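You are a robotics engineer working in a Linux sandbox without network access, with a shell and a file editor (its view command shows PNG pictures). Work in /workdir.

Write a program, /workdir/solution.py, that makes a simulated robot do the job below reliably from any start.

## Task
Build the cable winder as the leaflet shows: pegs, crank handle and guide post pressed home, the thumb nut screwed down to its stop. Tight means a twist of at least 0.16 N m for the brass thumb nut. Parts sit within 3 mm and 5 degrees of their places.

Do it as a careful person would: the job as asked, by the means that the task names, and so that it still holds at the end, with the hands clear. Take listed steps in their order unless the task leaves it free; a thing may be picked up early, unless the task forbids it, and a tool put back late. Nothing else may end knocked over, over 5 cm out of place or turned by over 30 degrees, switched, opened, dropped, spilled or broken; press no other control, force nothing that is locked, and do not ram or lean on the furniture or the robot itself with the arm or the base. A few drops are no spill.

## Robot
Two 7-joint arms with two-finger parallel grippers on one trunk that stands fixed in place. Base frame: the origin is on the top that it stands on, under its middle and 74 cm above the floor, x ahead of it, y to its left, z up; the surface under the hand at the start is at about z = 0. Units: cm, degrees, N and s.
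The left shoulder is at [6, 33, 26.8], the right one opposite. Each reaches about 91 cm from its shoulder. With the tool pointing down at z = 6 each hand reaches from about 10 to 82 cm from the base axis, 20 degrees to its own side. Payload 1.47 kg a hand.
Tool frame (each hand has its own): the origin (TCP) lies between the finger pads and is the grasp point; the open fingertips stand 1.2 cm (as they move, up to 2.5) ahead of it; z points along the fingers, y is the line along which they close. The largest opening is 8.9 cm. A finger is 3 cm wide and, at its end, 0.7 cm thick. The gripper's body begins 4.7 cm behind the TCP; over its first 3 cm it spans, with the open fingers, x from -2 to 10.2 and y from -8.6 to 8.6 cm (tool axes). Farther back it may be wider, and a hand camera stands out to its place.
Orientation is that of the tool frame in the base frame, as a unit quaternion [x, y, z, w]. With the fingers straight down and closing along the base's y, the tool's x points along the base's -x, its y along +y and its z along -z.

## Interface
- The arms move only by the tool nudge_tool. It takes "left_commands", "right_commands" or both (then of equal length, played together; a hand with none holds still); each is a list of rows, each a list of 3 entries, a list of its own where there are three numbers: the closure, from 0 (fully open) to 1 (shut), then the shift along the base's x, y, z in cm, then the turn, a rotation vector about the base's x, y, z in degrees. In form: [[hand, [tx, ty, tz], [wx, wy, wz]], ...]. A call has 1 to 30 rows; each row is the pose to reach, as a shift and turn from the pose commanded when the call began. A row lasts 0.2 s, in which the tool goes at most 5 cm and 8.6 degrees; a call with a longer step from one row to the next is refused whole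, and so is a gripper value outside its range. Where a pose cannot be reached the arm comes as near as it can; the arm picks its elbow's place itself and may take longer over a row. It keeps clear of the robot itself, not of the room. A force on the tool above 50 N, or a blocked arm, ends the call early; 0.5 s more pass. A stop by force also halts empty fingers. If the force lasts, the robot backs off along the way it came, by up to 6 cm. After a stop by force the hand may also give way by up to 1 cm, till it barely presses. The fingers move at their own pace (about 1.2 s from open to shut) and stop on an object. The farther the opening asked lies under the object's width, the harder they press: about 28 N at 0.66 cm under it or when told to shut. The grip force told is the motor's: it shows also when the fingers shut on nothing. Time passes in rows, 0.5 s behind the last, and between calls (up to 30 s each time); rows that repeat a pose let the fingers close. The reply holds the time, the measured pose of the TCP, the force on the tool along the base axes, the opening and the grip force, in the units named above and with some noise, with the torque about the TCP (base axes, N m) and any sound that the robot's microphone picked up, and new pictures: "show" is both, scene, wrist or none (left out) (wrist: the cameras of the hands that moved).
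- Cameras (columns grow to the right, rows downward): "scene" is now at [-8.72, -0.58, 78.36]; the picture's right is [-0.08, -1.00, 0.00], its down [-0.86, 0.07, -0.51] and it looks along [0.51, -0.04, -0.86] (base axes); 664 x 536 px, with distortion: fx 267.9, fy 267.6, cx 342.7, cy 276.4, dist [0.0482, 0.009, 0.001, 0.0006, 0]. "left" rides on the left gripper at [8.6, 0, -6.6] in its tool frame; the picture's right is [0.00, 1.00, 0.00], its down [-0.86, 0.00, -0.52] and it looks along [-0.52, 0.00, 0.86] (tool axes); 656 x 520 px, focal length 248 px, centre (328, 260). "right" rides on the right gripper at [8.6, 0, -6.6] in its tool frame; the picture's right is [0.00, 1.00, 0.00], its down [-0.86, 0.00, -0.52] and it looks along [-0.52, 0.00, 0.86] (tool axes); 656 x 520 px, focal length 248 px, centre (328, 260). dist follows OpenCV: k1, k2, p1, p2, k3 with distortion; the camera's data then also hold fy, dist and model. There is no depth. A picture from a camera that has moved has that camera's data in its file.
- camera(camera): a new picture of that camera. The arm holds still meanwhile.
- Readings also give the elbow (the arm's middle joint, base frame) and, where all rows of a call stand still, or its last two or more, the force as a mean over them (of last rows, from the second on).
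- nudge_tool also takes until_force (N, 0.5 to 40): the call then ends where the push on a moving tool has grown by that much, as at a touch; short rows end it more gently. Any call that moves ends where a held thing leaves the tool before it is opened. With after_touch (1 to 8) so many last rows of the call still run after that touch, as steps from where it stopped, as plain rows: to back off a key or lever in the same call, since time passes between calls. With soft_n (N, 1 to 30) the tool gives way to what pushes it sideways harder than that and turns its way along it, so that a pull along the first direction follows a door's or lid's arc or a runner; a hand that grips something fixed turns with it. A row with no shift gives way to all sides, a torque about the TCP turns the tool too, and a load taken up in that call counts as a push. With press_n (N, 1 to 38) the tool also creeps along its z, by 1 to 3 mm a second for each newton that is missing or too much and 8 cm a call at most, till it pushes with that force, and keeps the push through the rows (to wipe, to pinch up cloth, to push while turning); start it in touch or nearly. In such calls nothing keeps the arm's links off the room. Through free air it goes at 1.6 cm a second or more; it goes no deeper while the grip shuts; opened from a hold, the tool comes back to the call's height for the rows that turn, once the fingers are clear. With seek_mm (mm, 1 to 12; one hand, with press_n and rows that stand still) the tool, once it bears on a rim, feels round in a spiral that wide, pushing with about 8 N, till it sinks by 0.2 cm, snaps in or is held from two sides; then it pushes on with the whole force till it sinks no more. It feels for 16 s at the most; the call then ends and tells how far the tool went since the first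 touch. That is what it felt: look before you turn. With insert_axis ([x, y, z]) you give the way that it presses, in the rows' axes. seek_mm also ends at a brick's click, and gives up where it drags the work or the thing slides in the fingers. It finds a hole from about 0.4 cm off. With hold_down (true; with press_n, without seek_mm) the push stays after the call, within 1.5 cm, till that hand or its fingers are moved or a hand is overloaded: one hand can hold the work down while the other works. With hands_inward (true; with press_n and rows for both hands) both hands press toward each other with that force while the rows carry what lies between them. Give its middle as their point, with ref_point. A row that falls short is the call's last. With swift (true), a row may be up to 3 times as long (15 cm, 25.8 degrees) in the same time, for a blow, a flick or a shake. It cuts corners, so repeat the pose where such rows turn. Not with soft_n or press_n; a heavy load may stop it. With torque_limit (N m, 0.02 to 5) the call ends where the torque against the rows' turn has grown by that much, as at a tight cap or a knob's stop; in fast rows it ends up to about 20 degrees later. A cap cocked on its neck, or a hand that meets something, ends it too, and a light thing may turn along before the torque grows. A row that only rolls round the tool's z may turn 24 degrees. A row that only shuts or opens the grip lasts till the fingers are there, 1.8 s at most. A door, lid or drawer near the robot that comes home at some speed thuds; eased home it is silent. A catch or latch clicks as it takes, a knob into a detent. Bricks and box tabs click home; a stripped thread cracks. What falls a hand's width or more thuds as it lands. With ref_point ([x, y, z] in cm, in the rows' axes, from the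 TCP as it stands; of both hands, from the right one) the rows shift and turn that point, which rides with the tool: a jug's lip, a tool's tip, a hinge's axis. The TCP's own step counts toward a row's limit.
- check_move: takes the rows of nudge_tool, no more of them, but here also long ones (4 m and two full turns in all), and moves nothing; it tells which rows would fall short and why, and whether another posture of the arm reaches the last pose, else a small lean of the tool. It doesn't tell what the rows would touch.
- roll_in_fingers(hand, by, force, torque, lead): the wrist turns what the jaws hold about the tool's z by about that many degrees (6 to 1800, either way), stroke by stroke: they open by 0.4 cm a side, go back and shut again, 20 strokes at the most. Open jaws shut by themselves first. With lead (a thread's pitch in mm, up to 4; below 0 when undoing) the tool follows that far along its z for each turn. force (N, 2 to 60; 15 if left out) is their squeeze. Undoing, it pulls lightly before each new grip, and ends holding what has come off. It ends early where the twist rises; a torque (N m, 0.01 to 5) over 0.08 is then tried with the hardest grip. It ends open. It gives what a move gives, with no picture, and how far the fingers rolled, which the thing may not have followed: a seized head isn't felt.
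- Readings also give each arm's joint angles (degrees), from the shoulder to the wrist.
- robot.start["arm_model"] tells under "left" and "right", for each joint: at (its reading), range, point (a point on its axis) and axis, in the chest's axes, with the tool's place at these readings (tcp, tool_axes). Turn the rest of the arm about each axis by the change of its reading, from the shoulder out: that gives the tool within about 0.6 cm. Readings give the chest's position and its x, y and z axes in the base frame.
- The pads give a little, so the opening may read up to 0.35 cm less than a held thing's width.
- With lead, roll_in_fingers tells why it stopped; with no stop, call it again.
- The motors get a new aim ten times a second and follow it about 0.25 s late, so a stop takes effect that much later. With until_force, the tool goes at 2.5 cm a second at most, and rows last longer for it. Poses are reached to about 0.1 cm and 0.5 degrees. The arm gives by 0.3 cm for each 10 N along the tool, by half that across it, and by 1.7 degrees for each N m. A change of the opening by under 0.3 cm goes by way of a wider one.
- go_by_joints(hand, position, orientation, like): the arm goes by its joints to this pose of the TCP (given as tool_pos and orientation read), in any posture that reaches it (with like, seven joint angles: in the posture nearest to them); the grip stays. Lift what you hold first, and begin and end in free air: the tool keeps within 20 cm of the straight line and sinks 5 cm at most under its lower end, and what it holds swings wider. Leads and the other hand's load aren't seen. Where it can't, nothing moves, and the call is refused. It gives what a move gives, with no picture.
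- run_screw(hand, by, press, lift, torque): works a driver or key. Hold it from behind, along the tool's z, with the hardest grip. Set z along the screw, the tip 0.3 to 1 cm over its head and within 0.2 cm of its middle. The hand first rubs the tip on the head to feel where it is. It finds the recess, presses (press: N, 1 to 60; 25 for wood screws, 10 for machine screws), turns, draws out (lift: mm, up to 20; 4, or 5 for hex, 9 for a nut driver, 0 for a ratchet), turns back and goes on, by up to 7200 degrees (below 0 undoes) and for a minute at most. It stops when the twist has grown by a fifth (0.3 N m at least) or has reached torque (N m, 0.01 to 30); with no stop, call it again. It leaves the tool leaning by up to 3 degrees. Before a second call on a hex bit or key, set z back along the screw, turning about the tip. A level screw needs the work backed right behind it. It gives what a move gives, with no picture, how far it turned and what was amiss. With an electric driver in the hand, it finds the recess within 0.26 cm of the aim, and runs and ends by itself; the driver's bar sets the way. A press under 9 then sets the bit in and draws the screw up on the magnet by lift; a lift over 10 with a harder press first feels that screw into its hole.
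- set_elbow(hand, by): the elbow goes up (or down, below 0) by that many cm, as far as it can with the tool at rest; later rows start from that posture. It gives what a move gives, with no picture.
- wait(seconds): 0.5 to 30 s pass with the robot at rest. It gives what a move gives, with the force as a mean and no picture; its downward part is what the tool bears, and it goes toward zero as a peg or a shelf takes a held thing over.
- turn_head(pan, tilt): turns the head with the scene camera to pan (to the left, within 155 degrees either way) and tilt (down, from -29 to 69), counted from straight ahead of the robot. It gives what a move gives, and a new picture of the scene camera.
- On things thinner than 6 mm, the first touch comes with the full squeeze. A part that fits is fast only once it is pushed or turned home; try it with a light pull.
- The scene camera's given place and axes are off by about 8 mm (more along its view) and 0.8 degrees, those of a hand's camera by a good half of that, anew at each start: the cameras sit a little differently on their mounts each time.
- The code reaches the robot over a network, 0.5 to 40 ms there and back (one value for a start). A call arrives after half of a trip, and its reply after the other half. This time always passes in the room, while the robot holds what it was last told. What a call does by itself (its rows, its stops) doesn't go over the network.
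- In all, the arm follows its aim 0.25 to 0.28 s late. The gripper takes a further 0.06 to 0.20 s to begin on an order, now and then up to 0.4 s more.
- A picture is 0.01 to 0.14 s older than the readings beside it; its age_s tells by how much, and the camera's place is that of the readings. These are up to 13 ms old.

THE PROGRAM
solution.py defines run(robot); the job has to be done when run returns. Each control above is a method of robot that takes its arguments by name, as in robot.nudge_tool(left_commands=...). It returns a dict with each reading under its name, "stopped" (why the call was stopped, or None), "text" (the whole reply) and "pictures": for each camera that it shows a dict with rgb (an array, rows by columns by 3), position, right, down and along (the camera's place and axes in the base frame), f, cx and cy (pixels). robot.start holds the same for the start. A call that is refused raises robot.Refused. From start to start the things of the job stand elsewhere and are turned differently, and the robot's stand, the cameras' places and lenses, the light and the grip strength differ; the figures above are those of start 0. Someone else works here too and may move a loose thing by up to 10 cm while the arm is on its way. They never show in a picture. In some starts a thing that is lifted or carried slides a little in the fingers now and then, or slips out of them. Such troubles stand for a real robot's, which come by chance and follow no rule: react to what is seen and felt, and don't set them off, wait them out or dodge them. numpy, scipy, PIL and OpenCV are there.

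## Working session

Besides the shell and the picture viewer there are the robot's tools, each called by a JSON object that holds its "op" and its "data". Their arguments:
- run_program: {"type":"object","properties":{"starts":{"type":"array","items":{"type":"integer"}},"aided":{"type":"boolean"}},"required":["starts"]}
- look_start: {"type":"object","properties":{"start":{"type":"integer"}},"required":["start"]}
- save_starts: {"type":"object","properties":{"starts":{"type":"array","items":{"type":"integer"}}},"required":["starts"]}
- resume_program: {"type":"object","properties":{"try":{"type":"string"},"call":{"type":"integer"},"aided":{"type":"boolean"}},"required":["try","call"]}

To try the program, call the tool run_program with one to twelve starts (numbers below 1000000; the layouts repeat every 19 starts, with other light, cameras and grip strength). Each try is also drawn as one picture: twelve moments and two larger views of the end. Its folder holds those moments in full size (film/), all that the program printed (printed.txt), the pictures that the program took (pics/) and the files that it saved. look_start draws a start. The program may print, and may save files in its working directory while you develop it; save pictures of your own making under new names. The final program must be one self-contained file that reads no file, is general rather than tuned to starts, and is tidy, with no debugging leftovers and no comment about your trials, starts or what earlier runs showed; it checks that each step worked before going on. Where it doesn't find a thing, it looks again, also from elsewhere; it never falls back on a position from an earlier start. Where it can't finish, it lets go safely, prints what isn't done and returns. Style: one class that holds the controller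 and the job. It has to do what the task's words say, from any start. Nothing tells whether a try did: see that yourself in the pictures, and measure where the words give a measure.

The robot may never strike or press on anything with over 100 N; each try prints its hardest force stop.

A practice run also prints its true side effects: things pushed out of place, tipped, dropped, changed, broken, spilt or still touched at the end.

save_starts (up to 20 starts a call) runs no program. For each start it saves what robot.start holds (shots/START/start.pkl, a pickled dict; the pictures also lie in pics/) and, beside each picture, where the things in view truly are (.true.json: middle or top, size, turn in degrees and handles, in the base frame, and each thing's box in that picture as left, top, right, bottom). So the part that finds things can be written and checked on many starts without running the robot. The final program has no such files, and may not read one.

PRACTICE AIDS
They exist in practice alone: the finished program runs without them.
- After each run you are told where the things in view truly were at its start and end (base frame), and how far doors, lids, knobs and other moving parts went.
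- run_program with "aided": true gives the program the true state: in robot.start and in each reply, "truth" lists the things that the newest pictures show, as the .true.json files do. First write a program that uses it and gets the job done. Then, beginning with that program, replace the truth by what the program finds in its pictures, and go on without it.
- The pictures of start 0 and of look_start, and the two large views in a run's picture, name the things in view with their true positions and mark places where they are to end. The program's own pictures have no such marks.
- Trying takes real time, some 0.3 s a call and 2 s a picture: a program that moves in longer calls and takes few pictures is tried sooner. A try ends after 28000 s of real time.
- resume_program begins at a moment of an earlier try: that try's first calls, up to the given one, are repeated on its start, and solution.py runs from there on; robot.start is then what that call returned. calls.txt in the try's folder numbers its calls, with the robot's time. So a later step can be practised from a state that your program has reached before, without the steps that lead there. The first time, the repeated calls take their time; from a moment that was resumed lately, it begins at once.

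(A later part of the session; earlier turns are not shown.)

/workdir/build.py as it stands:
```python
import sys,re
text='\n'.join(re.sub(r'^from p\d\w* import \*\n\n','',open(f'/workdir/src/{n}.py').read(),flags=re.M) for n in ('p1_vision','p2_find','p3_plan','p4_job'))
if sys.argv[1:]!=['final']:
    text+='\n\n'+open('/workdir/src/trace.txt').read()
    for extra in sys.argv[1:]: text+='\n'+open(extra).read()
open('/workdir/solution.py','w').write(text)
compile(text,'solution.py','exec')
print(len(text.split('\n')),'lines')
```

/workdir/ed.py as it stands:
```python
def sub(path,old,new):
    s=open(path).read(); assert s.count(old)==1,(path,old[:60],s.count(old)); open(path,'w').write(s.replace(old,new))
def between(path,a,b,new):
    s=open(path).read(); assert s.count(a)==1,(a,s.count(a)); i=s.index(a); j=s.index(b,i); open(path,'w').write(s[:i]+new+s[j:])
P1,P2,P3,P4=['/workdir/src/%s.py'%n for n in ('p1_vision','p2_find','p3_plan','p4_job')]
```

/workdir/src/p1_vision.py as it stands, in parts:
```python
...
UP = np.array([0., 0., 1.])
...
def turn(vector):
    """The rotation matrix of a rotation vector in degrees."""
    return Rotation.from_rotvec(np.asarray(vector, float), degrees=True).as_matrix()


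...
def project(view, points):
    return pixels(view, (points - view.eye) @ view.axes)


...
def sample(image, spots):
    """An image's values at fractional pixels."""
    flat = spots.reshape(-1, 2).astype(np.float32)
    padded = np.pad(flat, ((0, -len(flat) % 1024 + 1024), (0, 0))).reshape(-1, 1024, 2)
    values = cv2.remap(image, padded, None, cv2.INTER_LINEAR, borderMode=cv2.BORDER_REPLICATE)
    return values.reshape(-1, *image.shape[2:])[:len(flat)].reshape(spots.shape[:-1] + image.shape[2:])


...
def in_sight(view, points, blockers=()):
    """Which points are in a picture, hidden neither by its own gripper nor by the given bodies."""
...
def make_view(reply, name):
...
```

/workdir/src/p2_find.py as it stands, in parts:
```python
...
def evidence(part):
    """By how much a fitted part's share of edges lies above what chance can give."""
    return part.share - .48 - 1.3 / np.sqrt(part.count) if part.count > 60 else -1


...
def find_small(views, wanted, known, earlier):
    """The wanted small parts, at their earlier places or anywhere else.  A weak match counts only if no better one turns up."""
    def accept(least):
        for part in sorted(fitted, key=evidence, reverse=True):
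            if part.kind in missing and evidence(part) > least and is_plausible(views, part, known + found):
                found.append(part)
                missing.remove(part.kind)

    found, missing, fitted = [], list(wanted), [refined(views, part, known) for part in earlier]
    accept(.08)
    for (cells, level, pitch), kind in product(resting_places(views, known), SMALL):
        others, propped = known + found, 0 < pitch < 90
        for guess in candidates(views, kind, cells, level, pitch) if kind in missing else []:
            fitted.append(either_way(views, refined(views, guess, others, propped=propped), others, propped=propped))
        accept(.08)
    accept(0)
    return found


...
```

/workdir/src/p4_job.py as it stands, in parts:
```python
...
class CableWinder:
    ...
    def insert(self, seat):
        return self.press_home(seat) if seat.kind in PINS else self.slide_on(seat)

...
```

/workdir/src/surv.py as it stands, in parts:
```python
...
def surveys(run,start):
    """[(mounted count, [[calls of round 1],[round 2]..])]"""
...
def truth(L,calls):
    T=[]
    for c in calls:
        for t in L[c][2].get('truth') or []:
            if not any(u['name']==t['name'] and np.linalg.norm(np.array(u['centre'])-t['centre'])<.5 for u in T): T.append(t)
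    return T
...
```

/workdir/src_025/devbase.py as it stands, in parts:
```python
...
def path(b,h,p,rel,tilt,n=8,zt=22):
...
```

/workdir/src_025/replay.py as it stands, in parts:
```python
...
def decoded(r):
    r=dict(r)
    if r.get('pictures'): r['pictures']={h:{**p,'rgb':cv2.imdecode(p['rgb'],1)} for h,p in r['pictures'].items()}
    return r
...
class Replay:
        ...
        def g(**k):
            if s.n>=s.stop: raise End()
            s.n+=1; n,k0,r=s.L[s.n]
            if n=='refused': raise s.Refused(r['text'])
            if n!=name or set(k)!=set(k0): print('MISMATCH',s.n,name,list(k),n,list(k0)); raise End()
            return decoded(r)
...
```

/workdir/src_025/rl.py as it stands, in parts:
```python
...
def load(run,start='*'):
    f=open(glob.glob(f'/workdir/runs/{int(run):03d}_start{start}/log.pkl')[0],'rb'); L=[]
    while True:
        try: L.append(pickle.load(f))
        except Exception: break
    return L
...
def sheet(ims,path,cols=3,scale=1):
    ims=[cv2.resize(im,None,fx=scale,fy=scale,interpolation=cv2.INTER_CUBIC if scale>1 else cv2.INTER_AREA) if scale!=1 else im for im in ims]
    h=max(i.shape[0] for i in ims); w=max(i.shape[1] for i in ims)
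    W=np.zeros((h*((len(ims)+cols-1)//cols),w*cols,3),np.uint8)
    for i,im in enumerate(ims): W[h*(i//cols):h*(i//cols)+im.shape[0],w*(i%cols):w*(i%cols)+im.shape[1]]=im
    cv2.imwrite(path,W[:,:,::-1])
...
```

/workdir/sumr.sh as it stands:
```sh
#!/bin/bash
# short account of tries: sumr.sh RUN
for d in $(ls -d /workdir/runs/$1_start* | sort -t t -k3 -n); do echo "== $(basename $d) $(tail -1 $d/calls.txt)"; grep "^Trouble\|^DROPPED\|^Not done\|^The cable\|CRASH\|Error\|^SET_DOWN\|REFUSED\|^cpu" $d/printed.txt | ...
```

{"op": "run_program", "data": {"starts": [54,48,49,50,51,52], "aided": true}}

```text
start 54: the program ran to its end; ended at 1015 s after 460 calls; force stops 0; side effects: cw peg0 on the floor; picture: runs/026_start54/film.png
truly, at the start (base frame, cm): winder foot middle [16.9, 3.4, 5.8], turned 152.0 degrees; orange bearing ring middle [30.1, 1.6, 0.6], turned 88.0 degrees; blue disc middle [23.4, 23.4, 1.6], turned 171.0 degrees; yellow disc middle [38.0, 14.8, 1.3], turned -89.0 degrees; winding peg middle [8.5, -19.3, 2.7], turned -56.0 degrees; winding peg middle [38.1, -2.2, 2.7], turned -8.0 degrees; winding peg middle [42.6, -28.6, 2.7], turned 89.0 degrees; winding peg middle [13.5, -27.2, 2.7], turned 49.0 degrees; brass thumb nut middle [33.2, -6.5, 0.7], turned -126.0 degrees; red crank handle middle [37.5, -23.3, 2.7], turned -179.0 degrees; black guide post middle [34.4, -0.2, 3.6], turned -3.0 degrees; cable winder leaflet middle [55.3, -4.0, 13.3], turned -92.0 degrees; peg block middle [26.5, -19.5, 0.9], turned -90.0 degrees; black fuse cap middle [36.5, 33.5, 1.3], turned 90.0 degrees; ceramic fuse middle [37.8, 40.5, 2.0], turned 90.0 degrees
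truly, at the end (base frame, cm): winder foot middle [16.9, 3.4, 5.8], turned 152.0 degrees; blue disc middle [19.0, 2.3, 4.6], turned 154.0 degrees; yellow disc middle [38.0, 14.8, 1.3], turned -89.0 degrees; winding peg middle [-30.2, -17.1, -73.3], turned 0.0 degrees; winding peg middle [21.7, 1.0, 5.9], turned 7.0 degrees; winding peg middle [16.3, 3.6, 5.9], turned 156.0 degrees; winding peg middle [20.3, 5.0, 5.9], turned 145.0 degrees; brass thumb nut middle [33.2, -6.5, 0.7], turned -126.0 degrees; red crank handle middle [37.5, -23.3, 2.7], turned -179.0 degrees; black guide post middle [34.4, -0.2, 3.6], turned -3.0 degrees; silver battery charger middle [34.8, 56.0, 3.4], turned 90.0 degrees; green blanking plug middle [34.8, 47.0, 2.4], turned 90.0 degrees; purple cell middle [38.9, 46.5, 3.5], turned -90.0 degrees; plug block middle [37.8, 61.0, 1.8], turned -90.0 degrees; purple cell middle [42.7, 46.5, 3.5], turned 90.0 degrees; ceramic fuse middle [37.8, 40.5, 2.0], turned 90.0 degrees
0.61 0.2 e27  
   456 t979 set_e l 0 [24.07, 16.27, 23.03] F [-0.2, -0.1, -0.3] w 0.61 0.1 e41 by=30  
   457 t980 nudge l 1 [24.07, 16.27, 23.03] F [-0.3, 0.1, 0.0] w 0.61 0.1 e41 show=wrist  
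  * is_seated ('peg', False, array([-0.  , -0.02,  0.57,  0.  ])) ['0.17/802']
  * take_stock missing ['peg']; block[ 26.49 -19.51  -0.  ] yellow[37.97 14.78  0.  ] post[34.4  -0.23  0.  ] nut[33.14 -6.57 -0.  ] handle[ 37.47 -23.31   0.  ] ['0.19/957']
Trouble: no peg is found within reach.
FINISH 
RECOVER 
   458 t1011 nudge l 3 [24.07, 16.27, 23.03] F [0.1, -0.7, 0.1] w 0.61 0.1 e41  
   459 t1012 nudge l 1 [24.07, 16.27, 23.03] F [-0.4, -0.7, 0.2] w 0.61 0.1 e41  
   460 t1015 nudge l 15 [29.91, 55.92, 30.02] F [-0.2, -0.4, 0.3] w 0.61 0.0 e52  
Not done: peg, yellow, nut, handle, post
cpu 897

start 48: the program ran to its end; ended at 674 s after 353 calls; force stops 0; side effects: none; picture: runs/026_start48/film.png
truly, at the start (base frame, cm): winder foot middle [16.9, -1.0, 5.8], turned -146.0 degrees; orange bearing ring middle [38.9, -5.2, 0.6], turned -59.0 degrees; blue disc middle [16.3, 22.3, 1.6], turned 82.0 degrees; yellow disc middle [30.1, 14.8, 1.3], turned 111.0 degrees; winding peg middle [44.4, -18.2, 2.7], turned 100.0 degrees; winding peg middle [11.3, -14.1, 2.7], turned -15.0 degrees; winding peg middle [28.5, -5.4, 2.7], turned -4.0 degrees; winding peg middle [15.7, -19.0, 2.7], turned 25.0 degrees; brass thumb nut middle [29.8, 4.9, 0.7], turned 49.0 degrees; red crank handle middle [11.3, -20.6, 2.7], turned -42.0 degrees; black guide post middle [38.0, -15.1, 3.6], turned -145.0 degrees; cable winder leaflet middle [55.3, 6.2, 13.3], turned -93.0 degrees; peg block middle [26.5, -19.5, 0.9], turned -90.0 degrees; black fuse cap middle [36.5, 33.5, 1.3], turned 90.0 degrees; ceramic fuse middle [37.8, 40.5, 2.0], turned 90.0 degrees; purple cell middle [42.7, 46.5, 3.5], turned 90.0 degrees
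truly, at the end (base frame, cm): winder foot middle [16.9, -1.0, 5.8], turned -146.0 degrees; blue disc middle [18.8, 0.4, 4.6], turned 37.0 degrees; yellow disc middle [18.9, 0.4, 8.9], turned -144.0 degrees; winding peg middle [21.3, 2.2, 5.9], turned 150.0 degrees; winding peg middle [16.4, -1.4, 5.9], turned 2.0 degrees; winding peg middle [17.1, 2.8, 5.9], turned 21.0 degrees; winding peg middle [20.6, -2.1, 5.9], turned -16.0 degrees; brass thumb nut middle [30.0, 4.9, 0.7], turned 53.0 degrees; red crank handle middle [11.3, -20.6, 2.7], turned -42.0 degrees; black guide post middle [38.0, -15.1, 3.6], turned -145.0 degrees; peg block middle [26.5, -19.5, 0.9], turned -90.0 degrees; cable winder leaflet middle [55.3, 6.2, 13.3], turned -93.0 degrees; black fuse cap middle [36.5, 33.5, 1.3], turned 90.0 degrees; light switch rocker middle [68.5, -42.0, 45.3], turned to 7.0 degrees (shut -7.0, open 7.0)
truly, parts that move: light switch rocker turns from -7 (shut) to 7 (open) degrees: 7 at the start, 7 to 7 on the way, 7 at the end
0.2, -0.1] w 3.23 0.1 e56  
   352 t673 nudge l 4 [18.82, 0.5, 17.49] F [-0.2, 0.2, 0.1] w 3.22 0.1 e55  
   353 t674 nudge l 1 [18.86, 0.49, 17.49] F [-0.6, 0.0, 0.2] w 3.22 0.0 e55 show=wrist  
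  * is_seated ('yellow', True, array([ 0.01, -0.01,  0.03,  0.  ])) ['0.92/277']
The yellow is mounted.
  * complete [18.87  0.35] -145.7 spool -144.0 ['0.92/277']
CRASH Traceback (most recent call last):
  File "solution.py", line 1633, in run
    try: _run(rec)
         ~~~~^^^^^
  File "solution.py", line 1564, in run
    job.build()
    ~~~~~~~~~^^
  File "solution.py", line 1542, in build
    self.step()
    ~~~~~~~~~^^
  File "solution.py", line 1658, in _short
    if len(s.done)>=7: raise SystemError('enough')
                       ^^^^^^^^^^^^^^^^^^^^^^^^^^^
SystemError: enough

cpu 200

start 49: the program ran to its end; ended at 618 s after 329 calls; force stops 0; side effects: none; picture: runs/026_start49/film.png
truly, at the start (base frame, cm): winder foot middle [18.9, 0.1, 5.8], turned 12.0 degrees; orange bearing ring middle [34.2, 8.6, 0.6], turned -123.0 degrees; blue disc middle [24.3, 14.1, 1.6], turned -9.0 degrees; yellow disc middle [38.1, 19.1, 1.3], turned -100.0 degrees; winding peg middle [40.7, 10.4, 2.7], turned -95.0 degrees; winding peg middle [31.7, -29.0, 2.7], turned 108.0 degrees; winding peg middle [18.0, -9.4, 2.7], turned 44.0 degrees; winding peg middle [32.3, 0.3, 2.7], turned -145.0 degrees; brass thumb nut middle [43.1, 0.0, 0.7], turned -179.0 degrees; red crank handle middle [7.5, -15.5, 2.7], turned -74.0 degrees; black guide post middle [11.3, -20.2, 3.6], turned 110.0 degrees; peg block middle [26.5, -19.5, 0.9], turned -90.0 degrees; cable winder leaflet middle [57.0, 4.9, 13.3], turned -90.0 degrees; black fuse cap middle [36.5, 33.5, 1.3], turned 90.0 degrees; ceramic fuse middle [37.8, 40.5, 2.0], turned 90.0 degrees
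truly, at the end (base frame, cm): winder foot middle [18.9, 0.1, 5.8], turned 12.0 degrees; blue disc middle [16.6, -0.4, 4.6], turned -79.0 degrees; yellow disc middle [16.5, -0.4, 8.9], turned 11.0 degrees; winding peg middle [16.0, 2.5, 5.9], turned -85.0 degrees; winding peg middle [13.6, -1.0, 5.9], turned -177.0 degrees; winding peg middle [17.1, -3.3, 5.9], turned 40.0 degrees; winding peg middle [19.5, 0.2, 5.9], turned -137.0 degrees; brass thumb nut middle [43.1, 0.0, 0.7], turned -179.0 degrees; red crank handle middle [7.5, -15.5, 2.7], turned -74.0 degrees; black guide post middle [11.3, -20.2, 3.6], turned 110.0 degrees; peg block middle [26.5, -19.5, 0.9], turned -90.0 degrees; cable winder leaflet middle [57.0, 4.9, 13.3], turned -90.0 degrees; black fuse cap middle [36.5, 33.5, 1.3], turned 90.0 degrees
, -0.3, 1.5] w 3.18 0.0 e56  
   328 t617 nudge l 4 [16.93, -0.56, 17.54] F [0.2, 0.2, 0.1] w 3.18 0.0 e56  
   329 t618 nudge l 1 [16.93, -0.58, 17.52] F [-0.2, 0.2, -0.4] w 3.18 0.1 e57 show=wrist  
  * is_seated ('yellow', True, array([ 0.  , -0.  ,  0.  , -0.03])) ['0.90/285']
The yellow is mounted.
  * complete [16.51 -0.38] 12.3 spool 10.9 ['0.90/285']
CRASH Traceback (most recent call last):
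  File "solution.py", line 1633, in run
    try: _run(rec)
         ~~~~^^^^^
  File "solution.py", line 1564, in run
    job.build()
    ~~~~~~~~~^^
  File "solution.py", line 1542, in build
    self.step()
    ~~~~~~~~~^^
  File "solution.py", line 1658, in _short
    if len(s.done)>=7: raise SystemError('enough')
                       ^^^^^^^^^^^^^^^^^^^^^^^^^^^
SystemError: enough

cpu 73

start 50: the program ran to its end; ended at 599 s after 339 calls; force stops 0; side effects: none; picture: runs/026_start50/film.png
truly, at the start (base frame, cm): winder foot middle [28.3, -3.0, 5.8], turned -74.0 degrees; orange bearing ring middle [45.2, -20.9, 0.6], turned -149.0 degrees; blue disc middle [21.6, 16.4, 1.6], turned -61.0 degrees; yellow disc middle [46.0, 19.7, 1.3], turned 95.0 degrees; winding peg middle [32.5, 8.5, 2.7], turned 127.0 degrees; winding peg middle [17.7, -27.8, 2.7], turned -43.0 degrees; winding peg middle [43.7, 9.6, 2.7], turned -48.0 degrees; winding peg middle [40.2, -2.7, 2.7], turned -122.0 degrees; brass thumb nut middle [46.1, -8.2, 0.7], turned -100.0 degrees; red crank handle middle [26.7, -36.0, 2.7], turned -102.0 degrees; black guide post middle [40.7, -32.0, 3.6], turned -42.0 degrees; black fuse cap middle [41.5, 28.5, 1.3], turned 90.0 degrees; peg block middle [31.5, -24.5, 0.9], turned -90.0 degrees; cable winder leaflet middle [61.0, -9.3, 13.3], turned -91.0 degrees; ceramic fuse middle [42.8, 35.5, 2.0], turned 90.0 degrees; purple cell middle [43.9, 41.5, 3.5], turned -90.0 degrees
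truly, at the end (base frame, cm): winder foot middle [28.3, -3.0, 5.8], turned -74.0 degrees; blue disc middle [27.7, -0.7, 4.6], turned -76.0 degrees; yellow disc middle [27.7, -0.7, 8.9], turned -76.0 degrees; winding peg middle [30.6, 0.1, 5.9], turned 117.0 degrees; winding peg middle [26.9, 2.2, 5.9], turned -14.0 degrees; winding peg middle [28.4, -3.6, 5.9], turned -136.0 degrees; brass thumb nut middle [46.1, -8.2, 0.7], turned -100.0 degrees; red crank handle middle [26.7, -36.0, 2.7], turned -102.0 degrees; black guide post middle [40.7, -32.0, 3.6], turned -42.0 degrees; silver battery charger middle [39.8, 51.0, 3.4], turned 90.0 degrees; peg block middle [31.5, -24.5, 0.9], turned -90.0 degrees; plug block middle [42.8, 56.0, 1.8], turned -90.0 degrees; green blanking plug middle [39.8, 42.0, 2.4], turned 90.0 degrees; purple cell middle [43.9, 41.5, 3.5], turned -90.0 degrees; purple cell middle [47.7, 41.5, 3.5], turned 90.0 degrees; cable winder leaflet middle [61.0, -9.3, 13.3], turned -91.0 degrees
, -0.2, -0.9] w 3.07 0.0 e55  
   338 t599 nudge r 4 [27.83, -0.32, 17.6] F [1.2, 0.0, 1.1] w 3.07 0.1 e56  
   339 t600 nudge r 1 [27.83, -0.32, 17.6] F [0.2, 0.3, -0.9] w 3.07 0.0 e56 show=wrist  
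  * is_seated ('yellow', True, array([ 0.02,  0.02,  0.09, -0.05])) ['0.81/280']
The yellow is mounted.
  * complete [27.66 -0.75] -74.3 spool -75.5 ['0.81/280']
CRASH Traceback (most recent call last):
  File "solution.py", line 1633, in run
    try: _run(rec)
         ~~~~^^^^^
  File "solution.py", line 1564, in run
    job.build()
    ~~~~~~~~~^^
  File "solution.py", line 1542, in build
    self.step()
    ~~~~~~~~~^^
  File "solution.py", line 1658, in _short
    if len(s.done)>=7: raise SystemError('enough')
                       ^^^^^^^^^^^^^^^^^^^^^^^^^^^
SystemError: enough

cpu 63

start 51: the program ran to its end; ended at 585 s after 325 calls; force stops 0; side effects: none; picture: runs/026_start51/film.png
truly, at the start (base frame, cm): winder foot middle [25.1, -1.7, 5.8], turned -85.0 degrees; orange bearing ring middle [10.6, 2.5, 0.6], turned 106.0 degrees; blue disc middle [17.2, 21.0, 1.6], turned 112.0 degrees; yellow disc middle [36.1, 24.4, 1.3], turned -107.0 degrees; winding peg middle [14.7, -11.1, 2.7], turned 174.0 degrees; winding peg middle [26.5, -31.5, 2.7], turned 42.0 degrees; winding peg middle [39.0, -16.6, 2.7], turned -52.0 degrees; brass thumb nut middle [27.0, 15.7, 0.7], turned 78.0 degrees; red crank handle middle [11.8, 8.8, 2.7], turned 32.0 degrees; black guide post middle [9.9, -15.2, 3.6], turned 100.0 degrees; peg block middle [26.5, -19.5, 0.9], turned -90.0 degrees; black fuse cap middle [36.5, 33.5, 1.3], turned 90.0 degrees; cable winder leaflet middle [58.2, 6.3, 13.3], turned -90.0 degrees; purple cell middle [38.9, 46.5, 3.5], turned -90.0 degrees; purple cell middle [42.7, 46.5, 3.5], turned 90.0 degrees; green blanking plug middle [34.8, 47.0, 2.4], turned 90.0 degrees
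truly, at the end (base frame, cm): winder foot middle [25.1, -1.7, 5.8], turned -85.0 degrees; blue disc middle [24.9, 0.7, 4.6], turned 91.0 degrees; yellow disc middle [24.8, 0.7, 8.9], turned -89.0 degrees; winding peg middle [24.8, 3.7, 5.9], turned 176.0 degrees; winding peg middle [21.9, 0.6, 5.9], turned 151.0 degrees; winding peg middle [24.9, -2.3, 5.9], turned 134.0 degrees; winding peg middle [27.9, 0.7, 5.9], turned -23.0 degrees; brass thumb nut middle [27.0, 15.7, 0.7], turned 78.0 degrees; red crank handle middle [11.8, 8.8, 2.7], turned 32.0 degrees; black guide post middle [9.9, -15.2, 3.6], turned 100.0 degrees; peg block middle [26.5, -19.5, 0.9], turned -90.0 degrees; silver battery charger middle [34.8, 56.0, 3.4], turned 90.0 degrees; green blanking plug middle [34.8, 47.0, 2.4], turned 90.0 degrees; purple cell middle [38.9, 46.5, 3.5], turned -90.0 degrees; plug block middle [37.8, 61.0, 1.8], turned -90.0 degrees; purple cell middle [42.7, 46.5, 3.5], turned 90.0 degrees
0.3, -0.4] w 3.08 0.2 e56  
   324 t584 nudge r 4 [24.59, 0.82, 17.49] F [-0.1, -0.5, -1.0] w 3.08 0.0 e56  
   325 t584 nudge r 1 [24.61, 0.87, 17.54] F [0.0, 0.0, -0.1] w 3.08 0.1 e57 show=wrist  
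  * is_seated ('yellow', True, array([-0.01,  0.  ,  0.02, -0.01])) ['0.96/284']
The yellow is mounted.
  * complete [24.94  0.67] -85.3 spool -88.9 ['0.96/284']
CRASH Traceback (most recent call last):
  File "solution.py", line 1633, in run
    try: _run(rec)
         ~~~~^^^^^
  File "solution.py", line 1564, in run
    job.build()
    ~~~~~~~~~^^
  File "solution.py", line 1542, in build
    self.step()
    ~~~~~~~~~^^
  File "solution.py", line 1658, in _short
    if len(s.done)>=7: raise SystemError('enough')
                       ^^^^^^^^^^^^^^^^^^^^^^^^^^^
SystemError: enough

cpu 68

start 52: the program ran to its end; ended at 670 s after 370 calls; force stops 0; side effects: none; picture: runs/026_start52/film.png
truly, at the start (base frame, cm): winder foot middle [28.7, -5.0, 5.8], turned -87.0 degrees; orange bearing ring middle [42.8, 4.7, 0.6], turned 150.0 degrees; blue disc middle [30.4, 16.2, 1.6], turned -64.0 degrees; yellow disc middle [44.5, 16.7, 1.3], turned -114.0 degrees; winding peg middle [19.5, -11.9, 2.7], turned 143.0 degrees; winding peg middle [22.6, -18.5, 2.7], turned -18.0 degrees; winding peg middle [16.4, -27.0, 2.7], turned -59.0 degrees; winding peg middle [11.4, -15.8, 2.7], turned -50.0 degrees; brass thumb nut middle [40.6, -7.4, 0.7], turned 14.0 degrees; red crank handle middle [41.2, -21.4, 2.7], turned -143.0 degrees; black guide post middle [41.6, -15.5, 3.6], turned 165.0 degrees; peg block middle [31.5, -24.5, 0.9], turned -90.0 degrees; cable winder leaflet middle [62.4, -4.0, 13.3], turned -90.0 degrees
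truly, at the end (base frame, cm): winder foot middle [28.7, -5.0, 5.8], turned -87.0 degrees; blue disc middle [28.6, -2.6, 4.6], turned -77.0 degrees; yellow disc middle [28.6, -2.6, 8.9], turned -78.0 degrees; winding peg middle [31.5, -2.0, 5.9], turned 136.0 degrees; winding peg middle [25.7, -3.3, 5.9], turned -2.0 degrees; winding peg middle [27.9, 0.3, 5.9], turned -13.0 degrees; winding peg middle [29.3, -5.6, 5.9], turned -38.0 degrees; brass thumb nut middle [40.6, -7.4, 0.7], turned 14.0 degrees; red crank handle middle [41.2, -21.4, 2.7], turned -143.0 degrees; black guide post middle [41.6, -15.5, 3.6], turned 165.0 degrees; peg block middle [31.5, -24.5, 0.9], turned -90.0 degrees; cable winder leaflet middle [62.4, -4.0, 13.3], turned -90.0 degrees; black fuse cap middle [41.5, 28.5, 1.3], turned 90.0 degrees
0.6, -0.1, -0.8] w 3.07 0.0 e54  
   369 t669 nudge l 4 [28.77, -2.19, 17.41] F [-0.3, 0.6, 0.3] w 3.07 0.0 e54  
   370 t670 nudge l 1 [28.78, -2.2, 17.39] F [0.0, 0.0, 0.1] w 3.07 0.1 e54 show=wrist  
  * is_seated ('yellow', True, array([0.  , 0.01, 0.02, 0.  ])) ['0.83/280']
The yellow is mounted.
  * complete [28.61 -2.61] -86.2 spool -77.7 ['0.83/280']
CRASH Traceback (most recent call last):
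  File "solution.py", line 1633, in run
    try: _run(rec)
         ~~~~^^^^^
  File "solution.py", line 1564, in run
    job.build()
    ~~~~~~~~~^^
  File "solution.py", line 1542, in build
    self.step()
    ~~~~~~~~~^^
  File "solution.py", line 1658, in _short
    if len(s.done)>=7: raise SystemError('enough')
                       ^^^^^^^^^^^^^^^^^^^^^^^^^^^
SystemError: enough

cpu 87
```

```bash
cd /workdir && ./sumr.sh 026 | cut -c1-170 | grep -v "CRASH\|Error"; n=$(grep -n "^PICK" runs/026_start54/printed.txt | tail -1 | cut -d: -f1); sed -n "$((n-2)),$((n+45))p" runs/026_start54/printed.txt | cut -c1-230
```

```text
== 026_start48 353 673.6 s nudge_tool
      1 DROPPED blue at [23.9   7.06 18.86] [(array([24.5,  7.9,  2.6]), 13)]
      1 Trouble: test drop.
      1 DROPPED yellow at [27.44  6.15 18.67] [(array([26.7,  6.7,  2.1]), 11)]
      1 Trouble: test drop.
      1 cpu 200
   seeks 1, aligns 14
== 026_start49 329 618.1 s nudge_tool
      1 DROPPED blue at [24.33  6.39 19.03] [(array([23.9,  7.5,  3. ]), 19)]
      1 Trouble: test drop.
      1 DROPPED yellow at [25.93  2.44 18.44] [(array([25.7,  2.3,  3.1]), 0)]
      1 Trouble: test drop.
      1 cpu 73
   seeks 3, aligns 14
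== 026_start50 339 599.5 s nudge_tool
      1 DROPPED blue at [25.82  7.62 18.8 ] [(array([25.4,  8.3,  2.6]), 13)]
      1 Trouble: test drop.
      1 DROPPED yellow at [34.35  3.88 18.53] [(array([35.7,  4.7,  2.2]), 12)]
      1 Trouble: test drop.
      1 cpu 63
   seeks 2, aligns 15
== 026_start51 325 584.5 s nudge_tool
      1 DROPPED blue at [24.76  8.21 18.84] [(array([24.6,  9.1,  2.7]), 14)]
      1 Trouble: test drop.
      1 DROPPED yellow at [31.39  9.14 18.54] [(array([30.9,  9.3,  2.3]), 14)]
      1 Trouble: test drop.
      1 cpu 68
   seeks 2, aligns 14
== 026_start52 370 669.9 s nudge_tool
      1 DROPPED blue at [29.25  5.13 19.  ] [(array([29.4,  6. ,  2.7]), 14)]
      1 Trouble: test drop.
      1 Trouble: the left hand was stopped in row 10 (left hand): the held thing left the tool; the commanded pose is now the measured one.
      1 DROPPED yellow at [34.14  3.46 18.36] [(array([34.8,  5.8,  2.2]), 13)]
      1 Trouble: test drop.
      1 cpu 87
   seeks 1, aligns 14
== 026_start54 460 1015.2 s nudge_tool
      1 DROPPED blue at [25.3   9.37 19.  ] [(array([25.6, 10.5,  1.6]), 0)]
      1 Trouble: test drop.
      1 Trouble: the right hand was stopped in row 9 (right hand): the held thing left the tool; the commanded pose is now the measured one.
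      1 SET_DOWN 
      4 Trouble: no peg is found within reach.
      1 Not done: peg, yellow, nut, handle, post
      1 cpu 897
   seeks 1, aligns 10
   284 t563 nudge r 3 [30.47, 7.61, 5.36] F [0.3, -0.1, 0.0] w 3.19 0.1 e50  
   285 t565 nudge r 9 [30.51, 7.6, 17.58] F [0.2, 0.3, 0.3] w 3.19 0.0 e54  
PICK right peg at [32.  6.  0.] tilt 0 swing 4 cost 0.0
   288 t572 nudge r 16 [31.93, 6.0, 17.49] F [0.1, -0.1, 0.5] w 3.19 0.0 e56  
   289 t573 nudge r 1 [31.92, 6.01, 17.48] F [0.0, -0.8, -0.7] w 3.19 0.0 e56 show=wrist  
  * track_part [31.92  6.04 -0.  ] ['0.65'] ['0.65/90']
   290 t577 nudge r 6 [31.89, 6.11, 9.1] F [-0.7, 0.4, -0.9] w 3.16 0.0 e55 until_force=6  
   291 t578 nudge r 1 [31.89, 6.1, 9.1] F [-0.2, 0.1, -0.5] w 3.16 0.2 e55 show=wrist  
  * track_part [31.92  6.02 -0.  ] ['0.61'] ['0.61/92']
   292 t578 nudge r 1 [31.95, 6.09, 8.5] F [0.4, 0.0, 0.5] w 3.2 0.1 e54 until_force=6  
   293 t580 nudge r 2 [31.86, 5.97, 5.66] F [-0.4, -0.6, -0.1] w 3.19 0.0 e54 until_force=6  
   294 t581 nudge r 1 [31.88, 6.12, 5.0] F [-0.9, -0.2, -0.8] w 3.18 0.0 e53 until_force=6  
   295 t583 nudge r 3 [31.87, 6.1, 4.95] F [0.4, 0.0, -0.5] w 1.39 20.3 e53  
   296 t583 nudge r 1 [31.87, 6.1, 4.95] F [0.4, -1.8, 0.7] w 1.39 20.0 e53 show=wrist  
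  * track_hold peg [-0.05 -0.06  4.95] [-0.01 -0.   -1.  ] first 0.86 best 0.86 TRUE [0.03 0.02 2.25] tilt 1/0 err [-0.09 -0.08  0.06] ['0.86/81']
   297 t586 nudge r 10 [31.9, 6.06, 19.16] F [-0.1, -0.2, 0.4] w 1.39 19.8 e56  
MOUNT right peg at [20.28  4.97  3.2 ] tilt -0 swing -5 cost 0.8
   299 t588 nudge r 6 [20.48, 4.97, 19.21] F [0.0, 0.7, 0.5] w 1.39 19.4 e56  
   300 t589 nudge r 1 [20.49, 4.98, 19.21] F [-0.1, -0.2, -0.7] w 1.39 20.2 e56 show=wrist  
  * track_hold peg [-0.03 -0.02  4.96] [-0.01 -0.   -1.  ] first 0.81 best 0.81 TRUE [0.04 0.01 2.31] tilt 0/0 err [-0.1  -0.04  0.01] ['0.81/92']
  * track_winder [19.    2.24] 151.9 spool [-0.02  0.03] 153.7 ['0.88/532']
   301 t593 nudge r 6 [20.27, 5.04, 11.05] F [-0.3, -0.2, 0.1] w 1.39 20.2 e56 until_force=6  
   302 t594 nudge r 1 [20.41, 4.97, 10.13] F [-0.5, -1.1, -1.5] w 1.39 20.2 e56 until_force=6  
   303 t595 nudge r 1 [20.4, 5.01, 10.15] F [-0.7, 0.0, 0.2] w 1.39 20.3 e56 show=wrist  
  * track_hold peg [-0.   -0.03  5.  ] [-0.02 -0.01 -1.  ] first 0.93 best 0.93 TRUE [0.01 0.01 2.25] tilt 0/1 err [-0.06 -0.05  0.11] ['0.93/83']
  * track_winder [18.99  2.28] 152.1 spool [-0.01  0.04] 154.1 ['0.85/333']
   304 t596 nudge r 1 [20.41, 5.07, 9.82] F [0.0, -0.6, -0.5] w 1.39 19.5 e56 until_force=6  
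   305 t596 nudge r 1 [20.32, 4.97, 9.51] F [-0.1, 1.1, 0.2] w 1.39 20.0 e56 until_force=6  
   306 t597 nudge r 1 [20.42, 5.01, 9.53] F [0.2, 1.2, -0.2] w 1.39 19.8 e56 until_force=6  
   307 t598 nudge r 1 [20.41, 5.05, 9.24] F [-0.1, 0.8, 0.2] w 1.39 19.7 e56 until_force=6  
   308 t600 nudge r 13 [20.48, 5.01, 8.66] F [0.1, 0.4, 0.6] w 1.36 19.8 e56 until_force=5 stopped in row 10 (right hand): the force on the tool changed by as mu 
   309 t603 nudge r 8 [20.39, 5.07, 8.04] F [-2.3, -5.0, 13.0] w 1.36 19.7 e56 press_n=13  snap
   310 t605 nudge r 3 [20.39, 5.07, 8.07] F [0.3, 0.5, 0.3] w 2.38 0.1 e56  
   311 t607 nudge r 7 [20.31, 5.06, 16.83] F [-0.5, -0.2, 0.4] w 2.38 0.0 e56  
   312 t608 nudge r 1 [20.35, 5.06, 16.82] F [-0.4, 0.2, 0.2] w 2.38 0.1 e56 show=wrist  
  * is_seated ('peg', True, array([ 0.  ,  0.  , -0.04, -0.  ])) ['0.91/90']
The peg is mounted.
  * complete [19.    2.25] 151.8 spool 154.3 ['0.91/90']
Trouble: no peg is found within reach.
RECOVER 
   313 t609 nudge r 3 [20.35, 5.06, 16.82] F [0.5, 0.4, 0.8] w 2.38 0.1 e56  
   314 t610 nudge r 1 [20.33, 5.11, 17.51] F [0.7, 0.4, 0.0] w 2.38 0.0 e57  
SURVEY 
   316 t614 nudge r 20 [24.17, -6.43, 22.58] F [0.0, 0.6, -0.4] w 0.56 0.0 e56  
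   317 t616 nudge r 3 [23.96, -7.89, 22.91] F [-0.4, -0.5, 1.0] w 0.56 0.0 e56  
   318 t616 nudge r 1 [23.94, -7.9, 22.89] F [0.1, 0.1, 0.5] w 0.56 0.0 e56 show=wrist  
   320 t620 nudge r 16 [38.04, 2.28, 23.01] F [-0.5, 0.5, 0.3] w 0.56 0.0 e56  
   321 t621 nudge r 1 [38.02, 2.27, 23.0] F [-0.7, 0.2, 0.3] w 0.56 0.1 e56 show=wrist  
```

```bash
cd /workdir && n=$(grep -n "^Trouble: the right hand was stopped" runs/026_start54/printed.txt | head -1 | cut -d: -f1); sed -n "$((n-18)),$((n+6))p" runs/026_start54/printed.txt | cut -c1-230; grep -n "take_stock\|^PICK" runs/026_start54/printed.txt | cut -c1-260; echo; grep -B4 "left the tool" runs/0*/printed.txt | grep "nudge.*left the tool\|nudge.*stopped in row.*held" | cut -c1-150
```

```text
   195 check left_ left hand would fall short: row 6, 7, 8 (row 6: the arm would meet the other arm; short by 2.8 cm and 0.0 degr
PICK right peg at [  8.41 -19.32   0.  ] tilt -35 swing -5 cost 2.3
   198 t356 nudge r 20 [25.94, -20.99, 18.8] F [-0.1, 0.5, 0.8] w 3.18 0.1 e55  
   199 t358 nudge r 6 [8.68, -18.73, 17.28] F [-0.2, -0.5, 0.0] w 3.18 0.1 e54  
   200 t359 nudge r 1 [8.76, -18.71, 17.31] F [0.0, -0.3, 0.8] w 3.18 0.1 e54 show=wrist  
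  * track_part [  8.41 -19.35   0.  ] ['0.82'] ['0.82/97']
   201 t363 nudge r 6 [8.58, -18.65, 9.24] F [0.2, 0.6, 0.5] w 3.18 0.0 e56 until_force=6  
   202 t363 nudge r 1 [8.58, -18.64, 9.25] F [-0.3, 0.0, -0.3] w 3.18 0.0 e56 show=wrist  
  * track_part [  8.39 -19.39   0.  ] ['0.89'] ['0.89/99']
   203 t364 nudge r 1 [8.6, -18.59, 8.64] F [0.4, 0.0, -1.2] w 3.18 0.1 e56 until_force=6  
   204 t366 nudge r 2 [8.54, -18.52, 5.82] F [-0.4, 0.4, 0.1] w 3.18 0.0 e56 until_force=6  
   205 t367 nudge r 1 [8.48, -18.6, 5.28] F [0.1, 1.4, -1.0] w 3.18 0.0 e57 until_force=6  
   206 t368 nudge r 3 [8.48, -18.59, 5.28] F [0.0, 0.1, 0.2] w 1.42 20.2 e57  
   207 t369 nudge r 1 [8.48, -18.59, 5.28] F [-0.2, 1.4, 0.0] w 1.42 20.3 e57 show=wrist  
  * track_hold peg [ 2.33 -0.09  4.82] [-0.57  0.01 -0.82] first 0.78 best 0.78 TRUE [ 0.96 -0.02  2.48] tilt 1/1 err [-0.14 -0.04  0.17] ['0.78/100']
   208 t372 nudge r 10 [8.63, -18.68, 19.59] F [-0.3, 0.3, -0.7] w 1.42 19.3 e54  
MOUNT right peg at [20.29  5.02  3.2 ] tilt -35 swing -6 cost 0.8
   210 t375 nudge r 17 [23.81, -14.34, 19.51] F [-0.5, -0.2, 1.7] w 0.58 0.1 e56 stopped in row 9 (right hand): the held thing left the tool; the comma thud
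Trouble: the right hand was stopped in row 9 (right hand): the held thing left the tool; the commanded pose is now the measured one.
RECOVER 
   211 t376 nudge r 3 [23.82, -14.45, 19.49] F [-0.8, -0.4, 0.2] w 0.58 0.0 e56  thud, thud
   212 t376 nudge r 1 [23.82, -14.45, 19.49] F [-0.6, 1.1, -0.1] w 0.58 0.1 e56  
SURVEY 
   214 t381 nudge r 20 [24.03, -8.19, 22.82] F [0.8, -0.8, -0.7] w 0.58 0.1 e46  
   215 t382 nudge r 2 [23.95, -7.52, 22.97] F [0.1, 0.1, -0.3] w 0.58 0.0 e45  
28:  * take_stock missing []; block[ 26.48 -19.5   -0.  ] blue[23.3  23.35 -0.  ] yellow[37.95 14.78  0.  ] ring[30.04  1.56 -0.  ] nut[33.14 -6.57 -0.  ] post[34.4  -0.23  0.  ] handle[ 37.46 -23.29   0.  ] peg[38.07 -2.22  0.  ] peg[  8.38 -19.35   0.  ] peg
29:PICK left ring at [30.04  1.56 -0.  ] tilt 0 swing 53 cost 0.0
66:PICK left blue at [23.3  23.35 -0.  ] tilt -18 swing -25 cost 1.2
112:  * take_stock missing []; block[ 26.49 -19.48  -0.  ] blue[25.57 10.46 -0.  ] yellow[37.96 14.77  0.  ] handle[ 37.48 -23.3    0.  ] post[34.4 -0.2  0. ] nut[33.16 -6.57 -0.  ] peg[38.08 -2.21  0.  ] peg[  8.41 -19.32   0.  ] peg[ 13.48 -27.2    0.  ] peg
113:PICK right blue at [25.57 10.46 -0.  ] tilt -18 swing -47 cost 1.2
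151:PICK right peg at [ 42.59 -28.66   0.  ] tilt -0 swing 83 cost 0.0
187:PICK right peg at [38.08 -2.21  0.  ] tilt 0 swing -89 cost 0.0
228:PICK right peg at [  8.41 -19.32   0.  ] tilt -35 swing -5 cost 2.3
271:  * take_stock missing ['peg']; block[ 26.49 -19.5   -0.  ] yellow[37.96 14.79  0.  ] post[34.4  -0.22  0.  ] handle[ 37.48 -23.33   0.  ] nut[33.15 -6.56 -0.  ] peg[ 13.48 -27.19   0.  ] ['0.13/409']
293:  * take_stock missing ['peg']; block[ 26.49 -19.5   -0.  ] yellow[37.97 14.78  0.  ] post[34.41 -0.23  0.  ] handle[ 37.48 -23.32   0.  ] nut[33.15 -6.58 -0.  ] peg[ 13.48 -27.22   0.  ] ['0.15/857']
294:PICK right peg at [ 13.48 -27.22   0.  ] tilt -35 swing 6 cost 2.8
317:PICK right peg at [32.  6.  0.] tilt 0 swing 4 cost 0.0
378:  * take_stock missing ['peg']; block[ 26.48 -19.5   -0.  ] yellow[37.98 14.78  0.  ] post[34.41 -0.23  0.  ] nut[33.15 -6.56 -0.  ] handle[ 37.48 -23.3    0.  ] ['0.29/342']
400:  * take_stock missing ['peg']; block[ 26.48 -19.5   -0.  ] yellow[37.97 14.78  0.  ] post[34.41 -0.22  0.  ] nut[33.15 -6.57 -0.  ] handle[ 37.47 -23.31   0.  ] ['0.09/1058']
426:  * take_stock missing []; block[ 26.48 -19.5   -0.  ] yellow[37.96 14.79  0.  ] post[34.39 -0.22  0.  ] handle[ 37.47 -23.29   0.  ] nut[33.14 -6.56 -0.  ] peg[22.23  4.74  2.32] ['0.34/499']
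453:  * take_stock missing ['peg']; block[ 26.49 -19.5   -0.  ] yellow[37.97 14.78  0.  ] post[34.4  -0.23  0.  ] nut[33.16 -6.56 -0.  ] handle[ 37.47 -23.31   0.  ] ['0.19/460']
476:  * take_stock missing ['peg']; block[ 26.49 -19.51  -0.  ] yellow[37.97 14.78  0.  ] post[34.4  -0.23  0.  ] nut[33.14 -6.57 -0.  ] handle[ 37.47 -23.31   0.  ] ['0.19/957']

runs/019_start0/printed.txt:   74 t153 nudge l 10 [18.98, 13.91, 18.99] F [-1.2, -0.6, 0.2] w 1.31 0.1 e53 stopped in row 10 (left hand): the held thi
runs/019_start0/printed.txt:   146 t286 nudge r 10 [39.03, -16.41, 15.78] F [0.3, 0.3, 1.3] w 0.6 0.1 e56 stopped in row 9 (right hand): the held thin
runs/019_start1/printed.txt:   240 t401 nudge l 10 [42.1, 17.45, 18.29] F [0.5, 0.0, 0.5] w 1.61 0.0 e57 stopped in row 10 (left hand): the held thing
runs/019_start11/printed.txt:   73 t147 nudge l 10 [24.62, 13.91, 12.41] F [0.8, -0.9, 0.0] w 1.28 0.1 e56 stopped in row 7 (left hand): the held thin
runs/019_start11/printed.txt:   204 t384 nudge l 10 [19.51, -3.23, 19.17] F [-0.3, -0.4, -0.4] w 0.6 0.1 e57 stopped in row 10 (left hand): the held t
runs/019_start5/printed.txt:   418 t858 nudge r 10 [32.12, -11.94, 16.68] F [0.3, 1.1, 0.5] w 0.85 0.0 e53 stopped in row 9 (right hand): the held thi
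runs/019_start5/printed.txt:   466 t947 nudge l 10 [26.45, -11.99, 15.59] F [0.0, -0.5, 0.0] w 0.96 0.1 e54 stopped in row 10 (left hand): the held th
runs/019_start6/printed.txt:   128 t241 nudge l 10 [43.88, -9.7, 17.22] F [0.4, -0.4, 1.3] w 0.41 0.0 e52 stopped in row 10 (left hand): the held thin
runs/021_start15/printed.txt:   140 t282 nudge l 12 [14.21, -15.47, 19.13] F [1.4, 0.9, 0.5] w 0.57 0.0 e55 stopped in row 1 (left hand): the held thi
runs/021_start16/printed.txt:   141 t259 nudge r 18 [38.35, -12.81, 19.23] F [0.5, 0.0, 0.6] w 0.48 0.0 e54 stopped in row 9 (right hand): the held th
runs/021_start21/printed.txt:   46 t96 nudge l 10 [13.46, -5.34, 17.66] F [-0.3, 0.4, 0.4] w 1.95 0.0 e56 stopped in row 10 (left hand): the held thin
runs/021_start24/printed.txt:   390 t772 nudge r 8 [31.97, -12.66, 10.69] F [0.1, 0.1, 0.5] w 0.76 0.2 e54 until_force=6 stopped in row 8 (right hand)
runs/021_start24/printed.txt:   467 t912 nudge r 20 [31.9, -12.03, 21.24] F [0.4, -0.1, 0.9] w 0.93 0.0 e54 stopped in row 15 (right hand): the held t
runs/021_start24/printed.txt:   693 t1305 nudge r 10 [32.14, -12.01, 19.07] F [0.8, 0.6, 0.4] w 1.01 0.2 e52 stopped in row 10 (right hand): the held 
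runs/021_start36/printed.txt:   158 t296 nudge r 15 [34.12, -18.72, 19.52] F [0.7, -0.2, -0.4] w 0.58 0.0 e56 stopped in row 8 (right hand): the held 
runs/024_start21/printed.txt:   202 t399 nudge r 15 [12.71, -1.78, 19.01] F [0.3, 0.7, 0.7] w 0.53 0.1 e55 stopped in row 15 (right hand): the held th
runs/024_start21/printed.txt:   297 t593 nudge l 20 [25.63, -7.41, 18.59] F [-0.6, -1.2, -0.1] w 0.61 0.0 e55 stopped in row 14 (left hand): the held 
runs/024_start21/printed.txt:   369 t750 nudge l 16 [17.52, -5.29, 18.6] F [-2.4, -1.0, 0.0] w 1.58 0.1 e56 stopped in row 16 (left hand): the held th
runs/025_start39/printed.txt:   574 t1204 nudge r 9 [22.44, -7.75, 21.33] F [0.3, 0.1, -0.6] w 0.91 0.0 e54 stopped in row 9 (right hand): the held th
runs/025_start45/printed.txt:   205 t417 nudge l 15 [2.57, -11.37, 19.07] F [2.8, -0.4, -0.5] w 0.59 0.1 e56 stopped in row 1 (left hand): the held th
runs/025_start45/printed.txt:   323 t661 nudge l 10 [2.35, -11.33, 14.77] F [-0.6, -0.4, -0.1] w 0.42 0.1 e56 stopped in row 9 (left hand): the held t
runs/026_start52/printed.txt:   179 t332 nudge l 10 [22.72, -18.32, 19.25] F [-0.1, 0.3, -0.2] w 0.57 0.1 e53 stopped in row 10 (left hand): the held 
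runs/026_start54/printed.txt:   210 t375 nudge r 17 [23.81, -14.34, 19.51] F [-0.5, -0.2, 1.7] w 0.58 0.1 e56 stopped in row 9 (right hand): the held 
```

```bash
cd /workdir && cat > /tmp/e6.py <<'EOF'
from ed import *
sub(P2,'part.share - .48 - 1.3 / np.sqrt(part.count)','part.share - .46 - 1.9 / np.sqrt(part.count)')
sub(P2,'accept(.08)\n    for','accept(.07)\n    for')
sub(P2,'accept(.08)','accept(.07)')
EOF
PYTHONPATH=/workdir python3 /tmp/e6.py; cat > t37.py <<'EOF'
import sys; sys.path.insert(0,'/workdir/src')
from surv import *
import rl
ims=[]
for run,start in [(19,s) for s in (0,1,4,5,6,7,8,9,10,11,12,17)]+[(21,s) for s in (13,14,15,16,18,21,22)]:
    L=load(run,start); calls=surveys(run,start)[0][1][0]; T=[t for t in truth(L,calls+[0]) if 'leaflet' in t['name']][0]
    c=np.array(T['centre']); a=turn(T['yaw']*UP)[:,0]; w=max(T['size'][:2])/2; h=T['size'][2]/2
    best=None
    for k in calls+[0]:
        r=decoded(L[k][2])
        for name in r['pictures']:
            v=make_view(r,name); g=np.stack(np.meshgrid(np.linspace(-w,w,330),np.linspace(h,-h,240)),-1)
            P=c+g[...,:1]*a+g[...,1:]*UP; s=in_sight(v,P[::20,::20].reshape(-1,3)).mean()
            if best is None or s>best[0]: best=s,sample(v.rgb,project(v,P))
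    print(start%19,T['size'],'%.2f'%best[0]); ims.append(best[1])
rl.sheet(ims,'v/leaflets.png',5)
EOF
timeout 500 python3 t37.py
```

```text
0 [42.0, 19.3, 26.5] 1.00
1 [42.0, 19.3, 26.5] 1.00
4 [42.0, 19.3, 26.5] 1.00
5 [42.0, 19.3, 26.5] 1.00
6 [42.0, 19.3, 26.5] 1.00
7 [42.0, 19.3, 26.5] 1.00
8 [42.0, 19.3, 26.5] 1.00
9 [42.0, 19.3, 26.5] 1.00
10 [42.0, 19.3, 26.5] 1.00
11 [42.0, 19.3, 26.5] 1.00
12 [42.0, 19.3, 26.5] 1.00
17 [42.0, 19.3, 26.5] 1.00
13 [42.0, 19.3, 26.5] 1.00
14 [42.0, 19.3, 26.5] 1.00
15 [42.0, 19.3, 26.5] 1.00
16 [42.0, 19.3, 26.5] 1.00
18 [42.0, 19.3, 26.5] 1.00
2 [42.0, 19.3, 26.5] 1.00
3 [42.0, 19.3, 26.5] 1.00
```

View /workdir/v/leaflets.png

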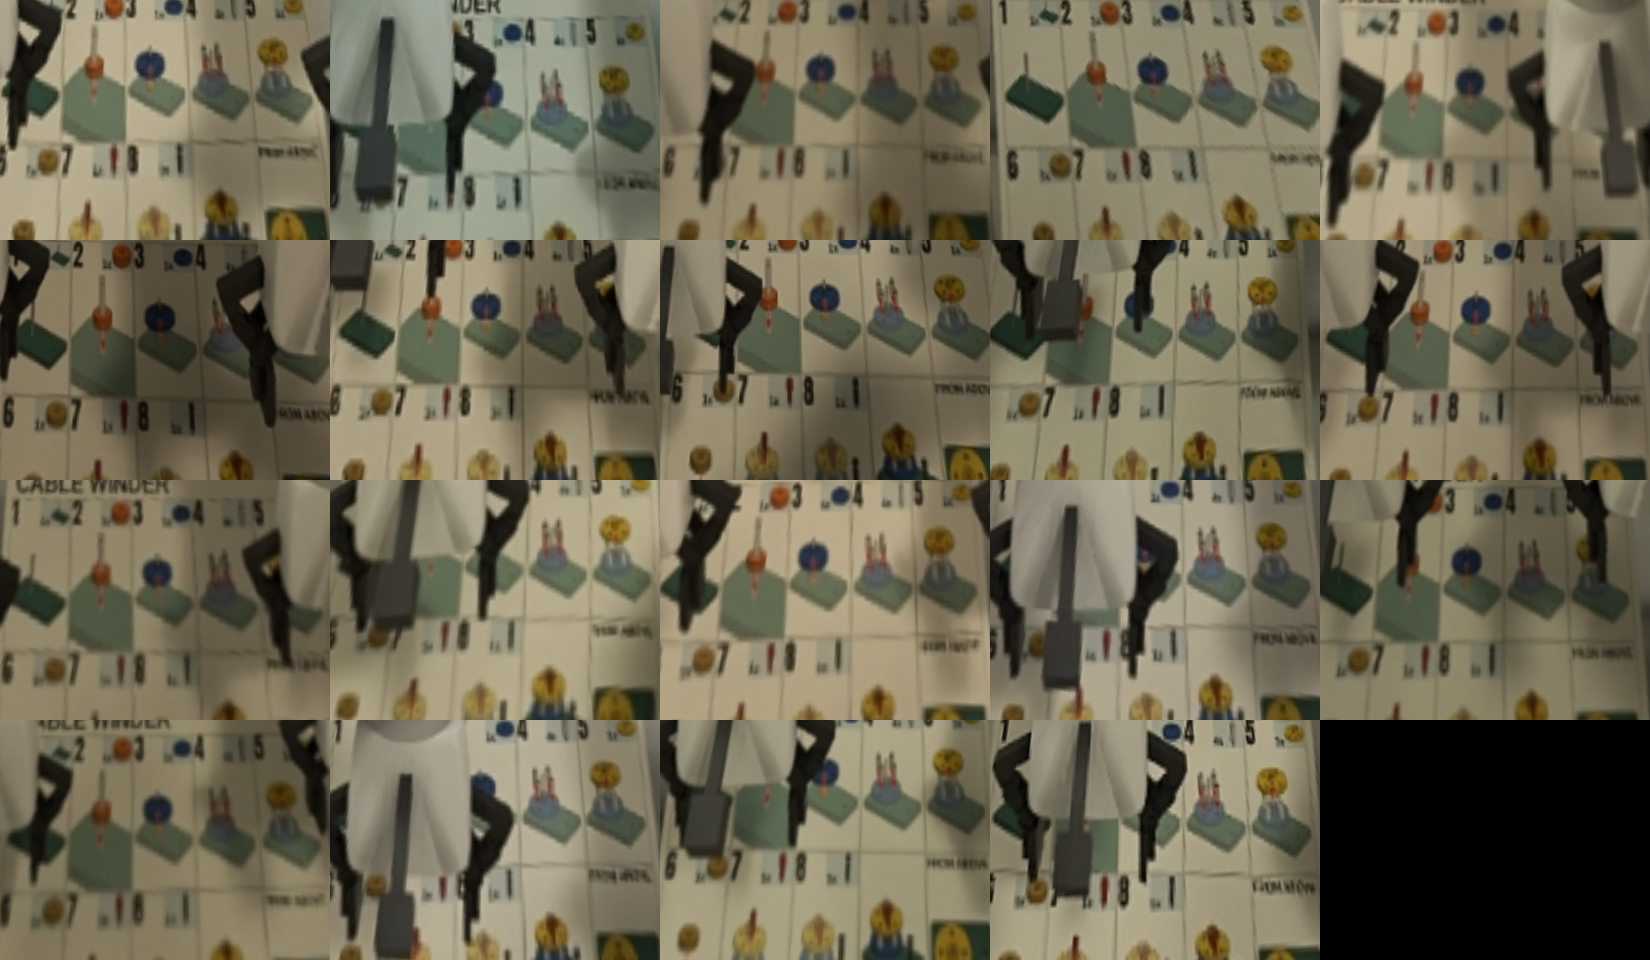

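```bash
cd /workdir && rm -rf src_026 && cp -r src src_026 && sed -i "s/'blue':.4/'blue':0/; s/'yellow':.4/'yellow':0/" src/drop.txt && echo "TRIES=7" >> src/drop.txt && python3 build.py src/drop.txt
```

```text
1660 lines
```

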